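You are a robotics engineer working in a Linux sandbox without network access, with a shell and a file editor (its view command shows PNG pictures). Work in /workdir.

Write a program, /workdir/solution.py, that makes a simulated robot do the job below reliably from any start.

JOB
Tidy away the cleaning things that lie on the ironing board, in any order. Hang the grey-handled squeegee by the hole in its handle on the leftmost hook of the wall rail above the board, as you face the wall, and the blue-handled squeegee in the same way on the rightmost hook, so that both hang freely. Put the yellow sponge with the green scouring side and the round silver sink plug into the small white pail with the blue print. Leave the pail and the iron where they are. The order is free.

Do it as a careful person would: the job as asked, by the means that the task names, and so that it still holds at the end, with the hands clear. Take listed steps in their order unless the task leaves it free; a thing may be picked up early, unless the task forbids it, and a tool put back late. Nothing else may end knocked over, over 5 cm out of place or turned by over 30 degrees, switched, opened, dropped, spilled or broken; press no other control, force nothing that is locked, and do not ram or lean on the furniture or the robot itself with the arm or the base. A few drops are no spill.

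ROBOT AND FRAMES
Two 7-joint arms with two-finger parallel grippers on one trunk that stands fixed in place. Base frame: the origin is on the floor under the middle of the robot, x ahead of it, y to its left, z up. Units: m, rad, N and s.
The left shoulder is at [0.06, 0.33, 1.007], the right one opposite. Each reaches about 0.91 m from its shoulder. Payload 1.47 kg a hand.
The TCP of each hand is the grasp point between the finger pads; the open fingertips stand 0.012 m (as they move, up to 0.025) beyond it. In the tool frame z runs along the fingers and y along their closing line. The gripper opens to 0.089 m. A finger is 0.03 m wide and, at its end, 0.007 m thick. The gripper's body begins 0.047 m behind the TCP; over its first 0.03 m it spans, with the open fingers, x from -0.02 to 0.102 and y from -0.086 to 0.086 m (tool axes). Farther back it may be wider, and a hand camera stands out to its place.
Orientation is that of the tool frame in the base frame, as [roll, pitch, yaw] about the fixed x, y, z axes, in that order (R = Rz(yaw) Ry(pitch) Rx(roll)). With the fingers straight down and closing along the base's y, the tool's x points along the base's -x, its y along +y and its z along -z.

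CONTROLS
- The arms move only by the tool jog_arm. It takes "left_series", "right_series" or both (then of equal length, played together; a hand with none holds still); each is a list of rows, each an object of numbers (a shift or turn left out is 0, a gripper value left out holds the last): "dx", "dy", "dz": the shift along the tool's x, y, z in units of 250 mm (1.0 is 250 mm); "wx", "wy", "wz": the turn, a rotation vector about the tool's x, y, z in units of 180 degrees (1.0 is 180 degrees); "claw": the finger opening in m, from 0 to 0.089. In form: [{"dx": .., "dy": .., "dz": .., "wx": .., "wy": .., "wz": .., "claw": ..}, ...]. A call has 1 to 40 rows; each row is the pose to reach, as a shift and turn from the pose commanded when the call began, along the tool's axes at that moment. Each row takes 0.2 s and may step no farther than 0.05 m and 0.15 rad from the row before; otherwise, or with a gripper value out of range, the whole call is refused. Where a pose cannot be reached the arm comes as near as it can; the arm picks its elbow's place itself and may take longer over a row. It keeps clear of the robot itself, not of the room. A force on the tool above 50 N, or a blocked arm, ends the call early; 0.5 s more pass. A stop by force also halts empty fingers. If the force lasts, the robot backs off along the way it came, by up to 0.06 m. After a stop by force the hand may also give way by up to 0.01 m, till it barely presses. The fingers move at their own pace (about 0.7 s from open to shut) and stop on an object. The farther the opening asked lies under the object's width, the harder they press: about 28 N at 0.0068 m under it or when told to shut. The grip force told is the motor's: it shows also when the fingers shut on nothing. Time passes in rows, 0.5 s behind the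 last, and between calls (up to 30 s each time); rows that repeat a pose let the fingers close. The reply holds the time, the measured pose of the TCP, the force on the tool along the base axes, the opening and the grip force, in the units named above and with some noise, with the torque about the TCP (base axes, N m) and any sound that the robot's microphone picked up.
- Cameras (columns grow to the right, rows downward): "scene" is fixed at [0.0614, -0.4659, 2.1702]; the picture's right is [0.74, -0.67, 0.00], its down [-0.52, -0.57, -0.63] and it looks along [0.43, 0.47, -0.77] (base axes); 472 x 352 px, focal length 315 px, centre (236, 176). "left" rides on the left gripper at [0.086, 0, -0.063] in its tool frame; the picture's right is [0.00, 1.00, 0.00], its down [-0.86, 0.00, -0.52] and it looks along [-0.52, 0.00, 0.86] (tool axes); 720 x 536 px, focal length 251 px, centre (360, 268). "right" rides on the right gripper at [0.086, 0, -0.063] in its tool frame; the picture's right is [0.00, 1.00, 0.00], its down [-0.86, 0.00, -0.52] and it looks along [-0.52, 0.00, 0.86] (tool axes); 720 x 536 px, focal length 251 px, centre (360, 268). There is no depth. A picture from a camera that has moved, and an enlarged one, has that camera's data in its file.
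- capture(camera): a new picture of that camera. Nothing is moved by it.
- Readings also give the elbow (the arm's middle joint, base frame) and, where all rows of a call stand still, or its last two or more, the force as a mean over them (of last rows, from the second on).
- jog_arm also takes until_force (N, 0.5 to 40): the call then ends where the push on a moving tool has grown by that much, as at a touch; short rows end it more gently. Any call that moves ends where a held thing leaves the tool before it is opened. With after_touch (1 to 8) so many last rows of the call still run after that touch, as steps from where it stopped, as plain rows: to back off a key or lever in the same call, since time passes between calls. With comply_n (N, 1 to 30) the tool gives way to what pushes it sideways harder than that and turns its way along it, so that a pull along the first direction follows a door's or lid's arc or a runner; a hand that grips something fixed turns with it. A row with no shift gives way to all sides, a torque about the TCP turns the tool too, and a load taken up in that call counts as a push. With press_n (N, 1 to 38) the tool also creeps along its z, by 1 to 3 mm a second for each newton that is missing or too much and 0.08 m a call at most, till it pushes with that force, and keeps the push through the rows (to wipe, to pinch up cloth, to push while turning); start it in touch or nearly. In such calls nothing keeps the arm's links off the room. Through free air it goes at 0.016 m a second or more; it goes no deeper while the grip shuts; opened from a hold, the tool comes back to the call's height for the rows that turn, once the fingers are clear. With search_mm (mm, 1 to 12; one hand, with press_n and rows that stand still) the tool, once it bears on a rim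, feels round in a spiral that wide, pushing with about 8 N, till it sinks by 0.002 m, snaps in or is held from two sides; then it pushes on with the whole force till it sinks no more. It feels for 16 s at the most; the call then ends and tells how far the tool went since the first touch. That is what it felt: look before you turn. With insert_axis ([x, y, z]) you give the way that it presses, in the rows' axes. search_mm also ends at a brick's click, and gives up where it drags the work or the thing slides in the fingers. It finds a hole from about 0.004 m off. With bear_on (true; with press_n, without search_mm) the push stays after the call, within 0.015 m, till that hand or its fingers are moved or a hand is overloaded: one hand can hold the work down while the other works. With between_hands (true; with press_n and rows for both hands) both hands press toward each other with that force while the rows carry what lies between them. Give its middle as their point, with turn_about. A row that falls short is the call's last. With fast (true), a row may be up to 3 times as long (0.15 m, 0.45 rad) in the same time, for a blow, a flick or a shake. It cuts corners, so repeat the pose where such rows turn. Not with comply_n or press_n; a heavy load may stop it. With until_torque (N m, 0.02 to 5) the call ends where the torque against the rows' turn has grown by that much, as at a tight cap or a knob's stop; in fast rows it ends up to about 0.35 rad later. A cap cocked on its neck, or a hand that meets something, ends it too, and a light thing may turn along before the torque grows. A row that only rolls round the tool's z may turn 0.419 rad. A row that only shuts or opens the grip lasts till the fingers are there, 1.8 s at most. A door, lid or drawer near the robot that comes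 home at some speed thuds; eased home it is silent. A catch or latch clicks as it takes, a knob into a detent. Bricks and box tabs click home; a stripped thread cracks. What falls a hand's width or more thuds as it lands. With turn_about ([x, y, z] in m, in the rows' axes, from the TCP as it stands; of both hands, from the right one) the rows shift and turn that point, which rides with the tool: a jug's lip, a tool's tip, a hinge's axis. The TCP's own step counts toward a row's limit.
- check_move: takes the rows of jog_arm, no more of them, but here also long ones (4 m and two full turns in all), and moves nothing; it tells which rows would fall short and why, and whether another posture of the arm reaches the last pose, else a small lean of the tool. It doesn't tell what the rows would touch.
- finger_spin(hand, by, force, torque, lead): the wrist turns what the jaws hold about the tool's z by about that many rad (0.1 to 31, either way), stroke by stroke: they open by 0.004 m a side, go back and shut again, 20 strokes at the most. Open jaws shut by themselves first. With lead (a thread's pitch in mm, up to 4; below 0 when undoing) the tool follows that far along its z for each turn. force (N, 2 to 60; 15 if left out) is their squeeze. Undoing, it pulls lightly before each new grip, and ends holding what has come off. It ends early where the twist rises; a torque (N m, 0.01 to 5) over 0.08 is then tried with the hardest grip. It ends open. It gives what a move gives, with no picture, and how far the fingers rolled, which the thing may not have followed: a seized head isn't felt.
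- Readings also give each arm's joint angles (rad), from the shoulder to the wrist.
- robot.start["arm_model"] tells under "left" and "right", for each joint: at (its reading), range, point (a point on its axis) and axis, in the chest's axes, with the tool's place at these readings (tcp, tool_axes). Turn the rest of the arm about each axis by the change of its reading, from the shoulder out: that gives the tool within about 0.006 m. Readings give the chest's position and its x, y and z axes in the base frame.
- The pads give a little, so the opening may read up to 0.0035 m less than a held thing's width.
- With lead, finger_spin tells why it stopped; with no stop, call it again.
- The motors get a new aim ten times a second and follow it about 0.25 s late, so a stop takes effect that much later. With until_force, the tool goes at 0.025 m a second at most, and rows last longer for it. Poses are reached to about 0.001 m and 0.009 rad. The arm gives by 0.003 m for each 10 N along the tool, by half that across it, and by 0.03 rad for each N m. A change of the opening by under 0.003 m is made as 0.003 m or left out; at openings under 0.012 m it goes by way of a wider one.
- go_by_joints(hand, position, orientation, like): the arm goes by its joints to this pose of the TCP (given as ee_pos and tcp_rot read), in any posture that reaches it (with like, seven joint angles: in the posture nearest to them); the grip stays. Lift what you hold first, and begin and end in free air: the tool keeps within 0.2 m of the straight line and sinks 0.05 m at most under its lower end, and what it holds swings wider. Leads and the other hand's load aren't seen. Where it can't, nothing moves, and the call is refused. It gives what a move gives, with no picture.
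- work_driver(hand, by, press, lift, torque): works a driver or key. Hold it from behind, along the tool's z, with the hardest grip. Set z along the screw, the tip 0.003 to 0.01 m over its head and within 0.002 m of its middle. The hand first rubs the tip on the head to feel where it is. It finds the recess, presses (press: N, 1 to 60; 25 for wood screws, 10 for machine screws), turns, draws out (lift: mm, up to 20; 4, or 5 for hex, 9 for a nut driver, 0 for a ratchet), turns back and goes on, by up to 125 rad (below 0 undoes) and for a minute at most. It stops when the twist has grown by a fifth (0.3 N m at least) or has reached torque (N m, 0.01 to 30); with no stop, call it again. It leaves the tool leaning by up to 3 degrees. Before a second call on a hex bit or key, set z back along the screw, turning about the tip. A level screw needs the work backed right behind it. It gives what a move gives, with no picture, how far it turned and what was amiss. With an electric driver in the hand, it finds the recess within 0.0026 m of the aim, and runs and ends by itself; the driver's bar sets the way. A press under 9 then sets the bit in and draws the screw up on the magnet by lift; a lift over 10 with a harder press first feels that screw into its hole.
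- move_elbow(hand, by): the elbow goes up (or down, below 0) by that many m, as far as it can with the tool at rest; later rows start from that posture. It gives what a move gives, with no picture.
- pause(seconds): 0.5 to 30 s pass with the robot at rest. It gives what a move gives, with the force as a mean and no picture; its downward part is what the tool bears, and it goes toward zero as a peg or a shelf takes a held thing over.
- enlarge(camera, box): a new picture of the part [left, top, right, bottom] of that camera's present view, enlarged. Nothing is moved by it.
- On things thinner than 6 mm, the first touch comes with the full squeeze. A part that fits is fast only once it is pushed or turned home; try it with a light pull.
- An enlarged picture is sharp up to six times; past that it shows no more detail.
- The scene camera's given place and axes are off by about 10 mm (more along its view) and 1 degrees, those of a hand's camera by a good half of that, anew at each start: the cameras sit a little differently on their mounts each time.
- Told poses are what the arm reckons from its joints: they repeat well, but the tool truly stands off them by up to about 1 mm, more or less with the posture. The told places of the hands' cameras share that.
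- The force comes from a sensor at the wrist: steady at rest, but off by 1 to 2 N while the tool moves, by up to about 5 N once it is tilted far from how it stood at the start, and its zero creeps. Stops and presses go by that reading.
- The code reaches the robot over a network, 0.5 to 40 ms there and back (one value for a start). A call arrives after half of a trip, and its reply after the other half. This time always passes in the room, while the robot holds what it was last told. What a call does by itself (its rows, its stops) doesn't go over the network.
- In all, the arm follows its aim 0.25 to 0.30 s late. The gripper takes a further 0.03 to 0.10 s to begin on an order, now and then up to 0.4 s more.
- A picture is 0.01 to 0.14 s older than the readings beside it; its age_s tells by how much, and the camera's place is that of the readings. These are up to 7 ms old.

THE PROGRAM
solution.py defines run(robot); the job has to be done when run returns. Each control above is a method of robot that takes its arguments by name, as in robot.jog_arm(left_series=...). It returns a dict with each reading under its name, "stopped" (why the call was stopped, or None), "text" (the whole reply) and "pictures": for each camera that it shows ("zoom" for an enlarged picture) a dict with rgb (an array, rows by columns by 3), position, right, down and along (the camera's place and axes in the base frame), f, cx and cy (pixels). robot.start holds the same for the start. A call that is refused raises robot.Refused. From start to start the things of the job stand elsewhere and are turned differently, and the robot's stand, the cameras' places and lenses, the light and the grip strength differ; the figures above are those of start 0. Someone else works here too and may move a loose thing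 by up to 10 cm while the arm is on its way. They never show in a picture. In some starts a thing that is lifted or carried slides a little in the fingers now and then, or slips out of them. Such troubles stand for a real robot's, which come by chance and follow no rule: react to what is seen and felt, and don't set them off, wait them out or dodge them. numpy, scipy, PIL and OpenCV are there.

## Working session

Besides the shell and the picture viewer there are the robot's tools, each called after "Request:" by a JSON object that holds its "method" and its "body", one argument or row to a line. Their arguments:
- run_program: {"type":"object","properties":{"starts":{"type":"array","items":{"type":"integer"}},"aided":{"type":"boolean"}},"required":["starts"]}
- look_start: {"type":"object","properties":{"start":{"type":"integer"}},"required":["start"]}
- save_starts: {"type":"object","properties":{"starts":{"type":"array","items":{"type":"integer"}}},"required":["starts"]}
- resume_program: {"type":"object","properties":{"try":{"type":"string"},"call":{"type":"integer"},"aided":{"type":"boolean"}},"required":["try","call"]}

Start 0 reads:
clock: 0.0
left_ee_pos: [0.3274, 0.3299, 1.2298]
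left_tcp_rot: [-3.141, 0.002, -3.14]
left_ft_force: [0.0, 0.0, 0.0]
left_ft_torque: [0.0, 0.0, 0.0]
left_finger_gap: 0.0888
left_finger_force: 0.1
left_joint angles: [1.52, -0.894, -0.571, 1.693, -0.541, 2.182, -2.334]
left_elbow: [0.078, 0.532, 1.2249]
right_ee_pos: [0.3269, -0.3299, 1.2294]
right_tcp_rot: [-3.142, 0.0, -3.141]
right_ft_force: [0.0, 0.0, 0.0]
right_ft_torque: [0.0, 0.0, 0.0]
right_finger_gap: 0.0888
right_finger_force: 0.0
right_joint angles: [1.054, -0.702, -0.497, 1.73, -0.349, 2.025, -2.641]
right_elbow: [0.0061, -0.476, 1.2608]
chest position: [-0.0, 0.0001, 1.007]
chest axes: [[1.0, 0.0, 0.0], [0.0, 1.0, 0.0], [0.0, 0.0, 1.0]]
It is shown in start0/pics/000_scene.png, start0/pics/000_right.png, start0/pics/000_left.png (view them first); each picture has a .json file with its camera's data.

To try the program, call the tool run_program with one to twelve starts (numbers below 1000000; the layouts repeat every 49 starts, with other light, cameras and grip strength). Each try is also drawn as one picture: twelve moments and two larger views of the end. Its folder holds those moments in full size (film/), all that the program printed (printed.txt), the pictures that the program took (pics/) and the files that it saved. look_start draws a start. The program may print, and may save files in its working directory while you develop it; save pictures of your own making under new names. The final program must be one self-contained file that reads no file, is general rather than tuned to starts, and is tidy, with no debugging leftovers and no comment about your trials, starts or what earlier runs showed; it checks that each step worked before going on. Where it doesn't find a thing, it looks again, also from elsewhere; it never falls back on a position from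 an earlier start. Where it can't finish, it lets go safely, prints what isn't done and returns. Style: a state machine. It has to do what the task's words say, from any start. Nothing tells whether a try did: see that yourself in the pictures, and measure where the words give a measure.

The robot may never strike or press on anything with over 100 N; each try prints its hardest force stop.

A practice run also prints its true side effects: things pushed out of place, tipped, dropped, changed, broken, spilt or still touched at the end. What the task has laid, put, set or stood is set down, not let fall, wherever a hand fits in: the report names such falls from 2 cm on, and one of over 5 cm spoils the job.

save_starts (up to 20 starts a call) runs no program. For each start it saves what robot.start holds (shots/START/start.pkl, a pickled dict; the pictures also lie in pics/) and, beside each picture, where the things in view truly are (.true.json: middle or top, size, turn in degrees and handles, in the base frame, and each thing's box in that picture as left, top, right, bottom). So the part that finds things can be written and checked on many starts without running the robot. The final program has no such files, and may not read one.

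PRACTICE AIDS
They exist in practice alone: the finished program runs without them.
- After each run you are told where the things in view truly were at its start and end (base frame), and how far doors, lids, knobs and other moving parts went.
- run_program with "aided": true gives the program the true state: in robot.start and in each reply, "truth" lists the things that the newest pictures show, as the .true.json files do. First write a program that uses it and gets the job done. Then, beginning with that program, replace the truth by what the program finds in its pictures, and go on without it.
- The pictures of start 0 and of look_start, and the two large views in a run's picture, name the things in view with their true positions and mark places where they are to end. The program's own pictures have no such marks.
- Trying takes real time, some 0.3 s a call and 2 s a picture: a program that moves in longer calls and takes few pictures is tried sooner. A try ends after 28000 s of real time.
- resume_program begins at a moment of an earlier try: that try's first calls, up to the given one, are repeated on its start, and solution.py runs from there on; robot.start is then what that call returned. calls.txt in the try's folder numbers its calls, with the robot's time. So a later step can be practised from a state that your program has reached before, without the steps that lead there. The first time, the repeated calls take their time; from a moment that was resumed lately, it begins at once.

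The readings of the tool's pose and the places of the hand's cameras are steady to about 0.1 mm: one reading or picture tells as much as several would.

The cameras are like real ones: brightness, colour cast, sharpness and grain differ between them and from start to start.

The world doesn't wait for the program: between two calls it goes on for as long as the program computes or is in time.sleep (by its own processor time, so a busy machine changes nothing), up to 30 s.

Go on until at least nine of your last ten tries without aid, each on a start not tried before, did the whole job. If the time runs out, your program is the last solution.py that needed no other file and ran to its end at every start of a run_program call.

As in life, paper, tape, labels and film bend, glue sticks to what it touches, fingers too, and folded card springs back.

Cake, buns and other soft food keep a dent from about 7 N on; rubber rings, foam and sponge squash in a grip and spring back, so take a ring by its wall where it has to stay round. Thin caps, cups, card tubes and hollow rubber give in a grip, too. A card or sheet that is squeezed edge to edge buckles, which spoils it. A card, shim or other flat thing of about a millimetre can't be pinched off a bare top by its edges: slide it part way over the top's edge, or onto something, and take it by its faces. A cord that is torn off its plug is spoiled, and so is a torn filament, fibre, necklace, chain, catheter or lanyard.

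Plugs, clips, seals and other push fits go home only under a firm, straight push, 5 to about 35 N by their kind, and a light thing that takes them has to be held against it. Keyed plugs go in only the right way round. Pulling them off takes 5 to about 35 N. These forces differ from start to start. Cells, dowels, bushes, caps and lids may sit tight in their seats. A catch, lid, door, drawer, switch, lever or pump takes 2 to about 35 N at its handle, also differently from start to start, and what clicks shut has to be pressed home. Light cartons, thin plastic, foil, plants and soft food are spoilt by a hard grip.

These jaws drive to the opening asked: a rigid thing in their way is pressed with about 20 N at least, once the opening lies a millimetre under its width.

```bash
cd /workdir; ls -laR . | head -50; cat start0/pics/*.json; python3 -c "import numpy, scipy, cv2, PIL; print(numpy.__version__, scipy.__version__, cv2.__version__, PIL.__version__)"; nproc; free -g
```

```text
.:
total 16
drwxr-xr-x  4 agent agent 4096 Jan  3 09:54 .
drwxr-xr-x 22 root  root  4096 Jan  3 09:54 ..
drwxr-xr-x  2 agent agent 4096 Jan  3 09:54 pics
drwxr-xr-x  3 agent agent 4096 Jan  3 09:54 start0

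./pics:
total 8
drwxr-xr-x 2 agent agent 4096 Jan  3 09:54 .
drwxr-xr-x 4 agent agent 4096 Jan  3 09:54 ..

./start0:
total 12
drwxr-xr-x 3 agent agent 4096 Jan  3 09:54 .
drwxr-xr-x 4 agent agent 4096 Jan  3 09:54 ..
drwxr-xr-x 2 agent agent 4096 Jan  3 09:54 pics

./start0/pics:
total 1080
drwxr-xr-x 2 agent agent   4096 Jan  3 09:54 .
drwxr-xr-x 3 agent agent   4096 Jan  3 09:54 ..
-rw-r--r-- 1 agent agent    197 Jan  1  1970 000_left.json
-rw-r--r-- 1 agent agent 428991 Jan  1  1970 000_left.png
-rw-r--r-- 1 agent agent    197 Jan  1  1970 000_right.json
-rw-r--r-- 1 agent agent 374043 Jan  1  1970 000_right.png
-rw-r--r-- 1 agent agent    198 Jan  1  1970 000_scene.json
-rw-r--r-- 1 agent agent 277992 Jan  1  1970 000_scene.png
{"position": [0.2409, 0.3287, 1.2919], "right": [-0.0019, 1.0, -0.0013], "down": [0.8554, 0.0022, 0.5181], "along": [0.5181, -0.0001, -0.8554], "f": 251.4, "cx": 360.0, "cy": 268.0, "age_s": 0.137}{"position": [0.2408, -0.3302, 1.2917], "right": [-0.0007, 1.0, -0.0001], "down": [0.8567, 0.0006, 0.5158], "along": [0.5158, 0.0003, -0.8567], "f": 251.4, "cx": 360.0, "cy": 268.0, "age_s": 0.107}{"position": [0.0614, -0.4659, 2.1702], "right": [0.7411, -0.6714, 0.0], "down": [-0.5193, -0.5731, -0.634], "along": [0.4257, 0.4698, -0.7734], "f": 314.9, "cx": 236.0, "cy": 176.0, "age_s": 0.123}2.3.5 1.16.1 4.12.0 12.3.0
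2
               total        used        free      shared  buff/cache   available
Mem:               3           0           3           0           0           3
Swap:              0           0           0
```

View /workdir/start0/pics/000_scene.png

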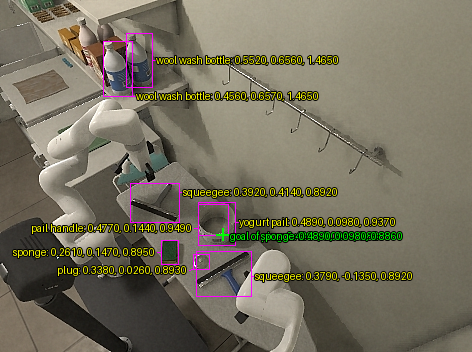

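View /workdir/start0/pics/000_right.png

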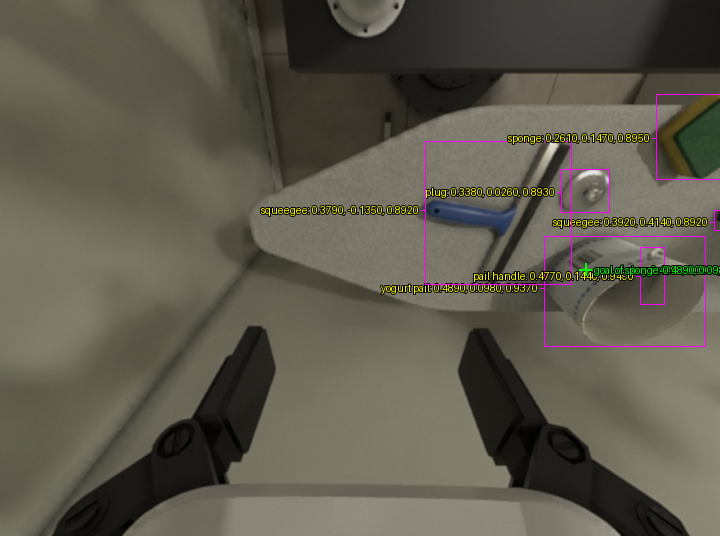

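View /workdir/start0/pics/000_left.png

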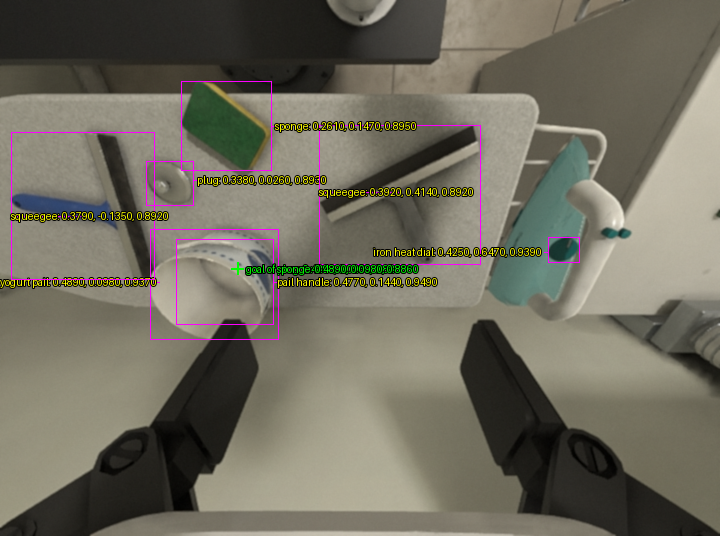

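Request:
{"method": "save_starts", "body": {
  "starts": [0,1,2,3,4,5,6,7,8,9,10,11,12,13,14,15,16,17,18,19]
}}

```text
shots/0: start.pkl, pics/000_scene.true.json, pics/000_right.true.json, pics/000_left.true.json
shots/1: start.pkl, pics/000_scene.true.json, pics/000_right.true.json, pics/000_left.true.json
shots/2: start.pkl, pics/000_scene.true.json, pics/000_right.true.json, pics/000_left.true.json
shots/3: start.pkl, pics/000_scene.true.json, pics/000_right.true.json, pics/000_left.true.json
shots/4: start.pkl, pics/000_scene.true.json, pics/000_right.true.json, pics/000_left.true.json
shots/5: start.pkl, pics/000_scene.true.json, pics/000_right.true.json, pics/000_left.true.json
shots/6: start.pkl, pics/000_scene.true.json, pics/000_right.true.json, pics/000_left.true.json
shots/7: start.pkl, pics/000_scene.true.json, pics/000_right.true.json, pics/000_left.true.json
shots/8: start.pkl, pics/000_scene.true.json, pics/000_right.true.json, pics/000_left.true.json
shots/9: start.pkl, pics/000_scene.true.json, pics/000_right.true.json, pics/000_left.true.json
shots/10: start.pkl, pics/000_scene.true.json, pics/000_right.true.json, pics/000_left.true.json
shots/11: start.pkl, pics/000_scene.true.json, pics/000_right.true.json, pics/000_left.true.json
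shots/12: start.pkl, pics/000_scene.true.json, pics/000_right.true.json, pics/000_left.true.json
shots/13: start.pkl, pics/000_scene.true.json, pics/000_right.true.json, pics/000_left.true.json
shots/14: start.pkl, pics/000_scene.true.json, pics/000_right.true.json, pics/000_left.true.json
shots/15: start.pkl, pics/000_scene.true.json, pics/000_right.true.json, pics/000_left.true.json
shots/16: start.pkl, pics/000_scene.true.json, pics/000_right.true.json, pics/000_left.true.json
shots/17: start.pkl, pics/000_scene.true.json, pics/000_right.true.json, pics/000_left.true.json
shots/18: start.pkl, pics/000_scene.true.json, pics/000_right.true.json, pics/000_left.true.json
shots/19: start.pkl, pics/000_scene.true.json, pics/000_right.true.json, pics/000_left.true.json
```

```bash
cd /workdir; ls -la shots/0 shots/0/pics; cat shots/0/pics/*.true.json; python3 -c "
import pickle
d=pickle.load(open('shots/0/start.pkl','rb'))
for k,v in d.items():
    if k=='pictures':
        for c,p in v.items(): print(c,{a:(b if a!='rgb' else (b.shape,b.dtype)) for a,b in p.items()})
    else: print(k,repr(v))
"
```

```text
shots/0:
total 2768
drwxr-xr-x  3 agent agent    4096 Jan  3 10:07 .
drwxr-xr-x 22 agent agent    4096 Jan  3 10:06 ..
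drwxr-xr-x  2 agent agent    4096 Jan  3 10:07 pics
-rw-r--r--  1 agent agent 2818602 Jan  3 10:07 start.pkl

shots/0/pics:
total 1096
drwxr-xr-x 2 agent agent   4096 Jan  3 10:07 .
drwxr-xr-x 3 agent agent   4096 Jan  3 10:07 ..
-rw-r--r-- 1 agent agent    197 Jan  1  1970 000_left.json
-rw-r--r-- 1 agent agent 433453 Jan  1  1970 000_left.png
-rw-r--r-- 1 agent agent   1957 Jan  1  1970 000_left.true.json
-rw-r--r-- 1 agent agent    197 Jan  1  1970 000_right.json
-rw-r--r-- 1 agent agent 384411 Jan  1  1970 000_right.png
-rw-r--r-- 1 agent agent   1929 Jan  1  1970 000_right.true.json
-rw-r--r-- 1 agent agent    198 Jan  1  1970 000_scene.json
-rw-r--r-- 1 agent agent 269396 Jan  1  1970 000_scene.png
-rw-r--r-- 1 agent agent   1984 Jan  1  1970 000_scene.true.json
{"time_s": 0.0, "things": [{"name": "plug", "centre": [0.338, 0.026, 0.893], "size": [0.068, 0.068, 0.027], "yaw": 4.0, "tilt": 0, "foot_top_z": [0.879, 0.906], "handles": [[0.338, 0.026, 0.902]], "box": [146, 161, 193, 205]}, {"name": "yogurt pail", "centre": [0.489, 0.098, 0.937], "size": [0.162, 0.162, 0.115], "yaw": -165.0, "tilt": 0, "foot_top_z": [0.879, 0.994], "box": [150, 229, 278, 339]}, {"name": "squeegee", "centre": [0.392, 0.414, 0.892], "size": [0.25, 0.18, 0.025], "yaw": 116.0, "tilt": 0, "foot_top_z": [0.879, 0.904], "handles": [[0.422, 0.429, 0.891]], "box": [319, 125, 480, 264]}, {"name": "left laundry hook rail hook", "top": [0.64, 0.2, 1.555], "size": [0.008, 0.015], "yaw": -90.0}, {"name": "squeegee", "centre": [0.379, -0.135, 0.892], "size": [0.25, 0.18, 0.025], "yaw": -10.0, "tilt": 0, "foot_top_z": [0.879, 0.904], "handles": [[0.373, -0.168, 0.891]], "box": [11, 132, 154, 279]}, {"name": "right laundry hook rail hook", "top": [0.64, -0.3, 1.555], "size": [0.008, 0.015], "yaw": -90.0},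 {"name": "sponge", "centre": [0.261, 0.147, 0.895], "size": [0.095, 0.065, 0.032], "yaw": 52.0, "tilt": 0, "foot_top_z": [0.879, 0.911], "box": [181, 81, 271, 170]}, {"name": "pail handle", "centre": [0.477, 0.144, 0.949], "handles": [[0.47, 0.17, 0.931]], "moves": "turns", "axis": [0.97, 0.26, 0.0], "pivot": [0.489, 0.098, 0.979], "now": -0.0, "shut_open": [0.0, 200.0], "box": [176, 239, 273, 324]}, {"name": "wool wash bottle", "centre": [0.456, 0.657, 1.465], "size": [0.08, 0.08, 0.21], "yaw": -117.0, "tilt": 0, "foot_top_z": [1.36, 1.57]}, {"name": "iron heat dial", "centre": [0.425, 0.647, 0.939], "handles": [[0.425, 0.647, 0.94]], "moves": "turns", "axis": [0.0, 0.0, -1.0], "pivot": [0.425, 0.647, 0.934], "now": 0.0, "shut_open": [0.0, 270.0], "box": [548, 237, 579, 262]}, {"name": "wool wash bottle", "centre": [0.552, 0.656, 1.465], "size": [0.08, 0.08, 0.21], "yaw": -98.0, "tilt": 0, "foot_top_z": [1.36, 1.57]}]}{"time_s": 0.0, "things": [{"name": "plug", "centre": [0.338, 0.026, 0.893], "size": [0.068, 0.068, 0.027], "yaw": 4.0, "tilt": 0, "foot_top_z": [0.879, 0.906], "handles": [[0.338, 0.026, 0.902]], "box": [561, 169, 609, 212]}, {"name": "yogurt pail", "centre": [0.489, 0.098, 0.937], "size": [0.162, 0.162, 0.115], "yaw": -165.0, "tilt": 0, "foot_top_z": [0.879, 0.994], "box": [544, 236, 705, 346]}, {"name": "squeegee", "centre": [0.392, 0.414, 0.892], "size": [0.25, 0.18, 0.025], "yaw": 116.0, "tilt": 0, "foot_top_z": [0.879, 0.904], "handles": [[0.422, 0.429, 0.891]], "box": [714, 210, 720, 230]}, {"name": "left laundry hook rail hook", "top": [0.64, 0.2, 1.555], "size": [0.008, 0.015], "yaw": -90.0}, {"name": "squeegee", "centre": [0.379, -0.135, 0.892], "size": [0.25, 0.18, 0.025], "yaw": -10.0, "tilt": 0, "foot_top_z": [0.879, 0.904], "handles": [[0.373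, -0.168, 0.891]], "box": [425, 141, 571, 284]}, {"name": "right laundry hook rail hook", "top": [0.64, -0.3, 1.555], "size": [0.008, 0.015], "yaw": -90.0}, {"name": "sponge", "centre": [0.261, 0.147, 0.895], "size": [0.095, 0.065, 0.032], "yaw": 52.0, "tilt": 0, "foot_top_z": [0.879, 0.911], "box": [656, 94, 720, 179]}, {"name": "pail handle", "centre": [0.477, 0.144, 0.949], "handles": [[0.47, 0.17, 0.931]], "moves": "turns", "axis": [0.97, 0.26, 0.0], "pivot": [0.489, 0.098, 0.979], "now": -0.0, "shut_open": [0.0, 200.0], "box": [640, 247, 664, 304]}, {"name": "wool wash bottle", "centre": [0.456, 0.657, 1.465], "size": [0.08, 0.08, 0.21], "yaw": -117.0, "tilt": 0, "foot_top_z": [1.36, 1.57]}, {"name": "iron heat dial", "centre": [0.425, 0.647, 0.939], "handles": [[0.425, 0.647, 0.94]], "moves": "turns", "axis": [0.0, 0.0, -1.0], "pivot": [0.425, 0.647, 0.934], "now": 0.0, "shut_open": [0.0, 270.0]}, {"name": "wool wash bottle", "centre": [0.552, 0.656, 1.465], "size": [0.08, 0.08, 0.21], "yaw": -98.0, "tilt": 0, "foot_top_z": [1.36, 1.57]}]}{"time_s": 0.0, "things": [{"name": "plug", "centre": [0.338, 0.026, 0.893], "size": [0.068, 0.068, 0.027], "yaw": 4.0, "tilt": 0, "foot_top_z": [0.879, 0.906], "handles": [[0.338, 0.026, 0.902]], "box": [193, 254, 209, 269]}, {"name": "yogurt pail", "centre": [0.489, 0.098, 0.937], "size": [0.162, 0.162, 0.115], "yaw": -165.0, "tilt": 0, "foot_top_z": [0.879, 0.994], "box": [198, 202, 235, 245]}, {"name": "squeegee", "centre": [0.392, 0.414, 0.892], "size": [0.25, 0.18, 0.025], "yaw": 116.0, "tilt": 0, "foot_top_z": [0.879, 0.904], "handles": [[0.422, 0.429, 0.891]], "box": [130, 183, 179, 222]}, {"name": "left laundry hook rail hook", "top": [0.64, 0.2, 1.555], "size": [0.008, 0.015], "yaw": -90.0}, {"name": "squeegee", "centre":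 [0.379, -0.135, 0.892], "size": [0.25, 0.18, 0.025], "yaw": -10.0, "tilt": 0, "foot_top_z": [0.879, 0.904], "handles": [[0.373, -0.168, 0.891]], "box": [196, 251, 251, 296]}, {"name": "right laundry hook rail hook", "top": [0.64, -0.3, 1.555], "size": [0.008, 0.015], "yaw": -90.0}, {"name": "sponge", "centre": [0.261, 0.147, 0.895], "size": [0.095, 0.065, 0.032], "yaw": 52.0, "tilt": 0, "foot_top_z": [0.879, 0.911], "box": [161, 240, 178, 264]}, {"name": "pail handle", "centre": [0.477, 0.144, 0.949], "handles": [[0.47, 0.17, 0.931]], "moves": "turns", "axis": [0.97, 0.26, 0.0], "pivot": [0.489, 0.098, 0.979], "now": -0.0, "shut_open": [0.0, 200.0], "box": [198, 204, 228, 235]}, {"name": "wool wash bottle", "centre": [0.456, 0.657, 1.465], "size": [0.08, 0.08, 0.21], "yaw": -117.0, "tilt": 0, "foot_top_z": [1.36, 1.57], "box": [103, 41, 132, 96]}, {"name": "iron heat dial", "centre": [0.425, 0.647, 0.939], "handles": [[0.425, 0.647, 0.94]], "moves": "turns", "axis": [0.0, 0.0, -1.0], "pivot": [0.425, 0.647, 0.934], "now": 0.0, "shut_open": [0.0, 270.0]}, {"name": "wool wash bottle", "centre": [0.552, 0.656, 1.465], "size": [0.08, 0.08, 0.21], "yaw": -98.0, "tilt": 0, "foot_top_z": [1.36, 1.57], "box": [126, 33, 152, 87]}]}stopped None
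text 'clock: 0.0\nleft_ee_pos: [0.3274, 0.3299, 1.2298]\nleft_tcp_rot: [-3.141, 0.002, -3.14]\nleft_ft_force: [0.0, 0.0, 0.0]\nleft_ft_torque: [0.0, 0.0, 0.0]\nleft_finger_gap: 0.0888\nleft_finger_force: 0.1\nleft_joint angles: [1.52, -0.894, -0.571, 1.693, -0.541, 2.182, -2.334]\nleft_elbow: [0.078, 0.532, 1.2249]\nright_ee_pos: [0.3269, -0.3299, 1.2294]\nright_tcp_rot: [-3.142, 0.0, -3.141]\nright_ft_force: [0.0, 0.0, 0.0]\nright_ft_torque: [0.0, 0.0, 0.0]\nright_finger_gap: 0.0888\nright_finger_force: 0.0\nright_joint angles: [1.054, -0.702, -0.497, 1.73, -0.349, 2.025, -2.641]\nright_elbow: [0.0061, -0.476, 1.2608]\nchest position: [-0.0, 0.0001, 1.007]\nchest axes: [[1.0, 0.0, 0.0], [0.0, 1.0, 0.0], [0.0, 0.0, 1.0]]'
clock 0.0
left_ee_pos [0.3274, 0.3299, 1.2298]
left_tcp_rot [-3.141, 0.002, -3.14]
left_ft_force [0.0, 0.0, 0.0]
left_ft_torque [0.0, 0.0, 0.0]
left_finger_gap 0.0888
left_finger_force 0.1
left_joint angles [1.52, -0.894, -0.571, 1.693, -0.541, 2.182, -2.334]
left_elbow [0.078, 0.532, 1.2249]
right_ee_pos [0.3269, -0.3299, 1.2294]
right_tcp_rot [-3.142, 0.0, -3.141]
right_ft_force [0.0, 0.0, 0.0]
right_ft_torque [0.0, 0.0, 0.0]
right_finger_gap 0.0888
right_finger_force 0.0
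right_joint angles [1.054, -0.702, -0.497, 1.73, -0.349, 2.025, -2.641]
right_elbow [0.0061, -0.476, 1.2608]
chest position [-0.0, 0.0001, 1.007]
chest axes [[1.0, 0.0, 0.0], [0.0, 1.0, 0.0], [0.0, 0.0, 1.0]]
scene {'position': array([ 0.0614, -0.4659,  2.1702]), 'right': array([ 0.7411, -0.6714,  0.    ]), 'down': array([-0.5193, -0.5731, -0.634 ]), 'along': array([ 0.4257,  0.4698, -0.7734]), 'f': 314.9, 'cx': 236.0, 'cy': 176.0, 'age_s': 0.123, 'rgb': ((352, 472, 3), dtype('uint8'))}
right {'position': array([ 0.2408, -0.3302,  1.2917]), 'right': array([-7.e-04,  1.e+00, -1.e-04]), 'down': array([8.567e-01, 6.000e-04, 5.158e-01]), 'along': array([ 5.158e-01,  3.000e-04, -8.567e-01]), 'f': 251.4, 'cx': 360.0, 'cy': 268.0, 'age_s': 0.107, 'rgb': ((536, 720, 3), dtype('uint8'))}
left {'position': array([0.2409, 0.3287, 1.2919]), 'right': array([-0.0019,  1.    , -0.0013]), 'down': array([0.8554, 0.0022, 0.5181]), 'along': array([ 5.181e-01, -1.000e-04, -8.554e-01]), 'f': 251.4, 'cx': 360.0, 'cy': 268.0, 'age_s': 0.137, 'rgb': ((536, 720, 3), dtype('uint8'))}
arm_model {'left': {'at': [1.51983, -0.89361, -0.57002, 1.69245, -0.54088, 2.18166, -2.3342], 'range': [[-3.05433, 3.05433], [-2.02458, 2.05949], [-3.05433, 3.05433], [-0.05236, 3.15905], [-3.05433, 3.05433], [-1.65806, 3.10669], [-3.05433, 3.05433]], 'point': [[0.06, 0.33, 0.0], [0.06, 0.33, 0.0], [0.0484, 0.558, 0.1836], [0.0781, 0.5318, 0.2181], [0.2744, 0.3849, 0.4694], [0.2744, 0.3849, 0.4694], [0.3272, 0.33, 0.3726]], 'axis': [[0.0, 0.0, -1.0], [0.9987, 0.051, 0.0], [0.0398, -0.7783, -0.6267], [0.8235, 0.3807, -0.4206], [-0.5665, 0.5901, -0.5752], [0.721, 0.6929, 0.0007], [-0.0019, 0.0009, 1.0]], 'slides': [False, False, False, False, False, False, False], 'tcp': [0.3275, 0.3299, 0.2228], 'tool_axes': [[-1.0, -0.0022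, -0.0019], [-0.0022, 1.0, -0.0009], [0.0019, -0.0009, -1.0]]}, 'right': {'at': [1.05366, -0.70145, -0.49742, 1.73049, -0.34924, 2.02511, -2.63999], 'range': [[-3.05433, 3.05433], [-2.02458, 2.05949], [-3.05433, 3.05433], [-0.05236, 3.15905], [-3.05433, 3.05433], [-1.65806, 3.10669], [-3.05433, 3.05433]], 'point': [[0.06, -0.33, 0.0], [0.06, -0.33, 0.0], [-0.0335, -0.4944, 0.2238], [0.0057, -0.4761, 0.2536], [0.2604, -0.3666, 0.4692], [0.2604, -0.3666, 0.4692], [0.3269, -0.33, 0.3722]], 'axis': [[0.0, 0.0, 1.0], [-0.8693, 0.4943, 0.0], [-0.319, -0.5609, 0.7639], [-0.5837, 0.7513, 0.3079], [0.7879, 0.4324, 0.4384], [-0.4813, 0.8765, 0.0004], [-0.0006, 0.0001, -1.0]], 'slides': [False, False, False, False, False, False, False], 'tcp': [0.3268, -0.33, 0.2224], 'tool_axes': [[-1.0, -0.0006, 0.0006], [-0.0006, 1.0, 0.0001], [-0.0006, 0.0001, -1.0]]}}
```

Request:
{"method": "save_starts", "body": {
  "starts": [20,21,22,23,24,25,26,27,28,29]
}}

```text
shots/20: start.pkl, pics/000_scene.true.json, pics/000_right.true.json, pics/000_left.true.json
shots/21: start.pkl, pics/000_scene.true.json, pics/000_right.true.json, pics/000_left.true.json
shots/22: start.pkl, pics/000_scene.true.json, pics/000_right.true.json, pics/000_left.true.json
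shots/23: start.pkl, pics/000_scene.true.json, pics/000_right.true.json, pics/000_left.true.json
shots/24: start.pkl, pics/000_scene.true.json, pics/000_right.true.json, pics/000_left.true.json
shots/25: start.pkl, pics/000_scene.true.json, pics/000_right.true.json, pics/000_left.true.json
shots/26: start.pkl, pics/000_scene.true.json, pics/000_right.true.json, pics/000_left.true.json
shots/27: start.pkl, pics/000_scene.true.json, pics/000_right.true.json, pics/000_left.true.json
shots/28: start.pkl, pics/000_scene.true.json, pics/000_right.true.json, pics/000_left.true.json
shots/29: start.pkl, pics/000_scene.true.json, pics/000_right.true.json, pics/000_left.true.json
```

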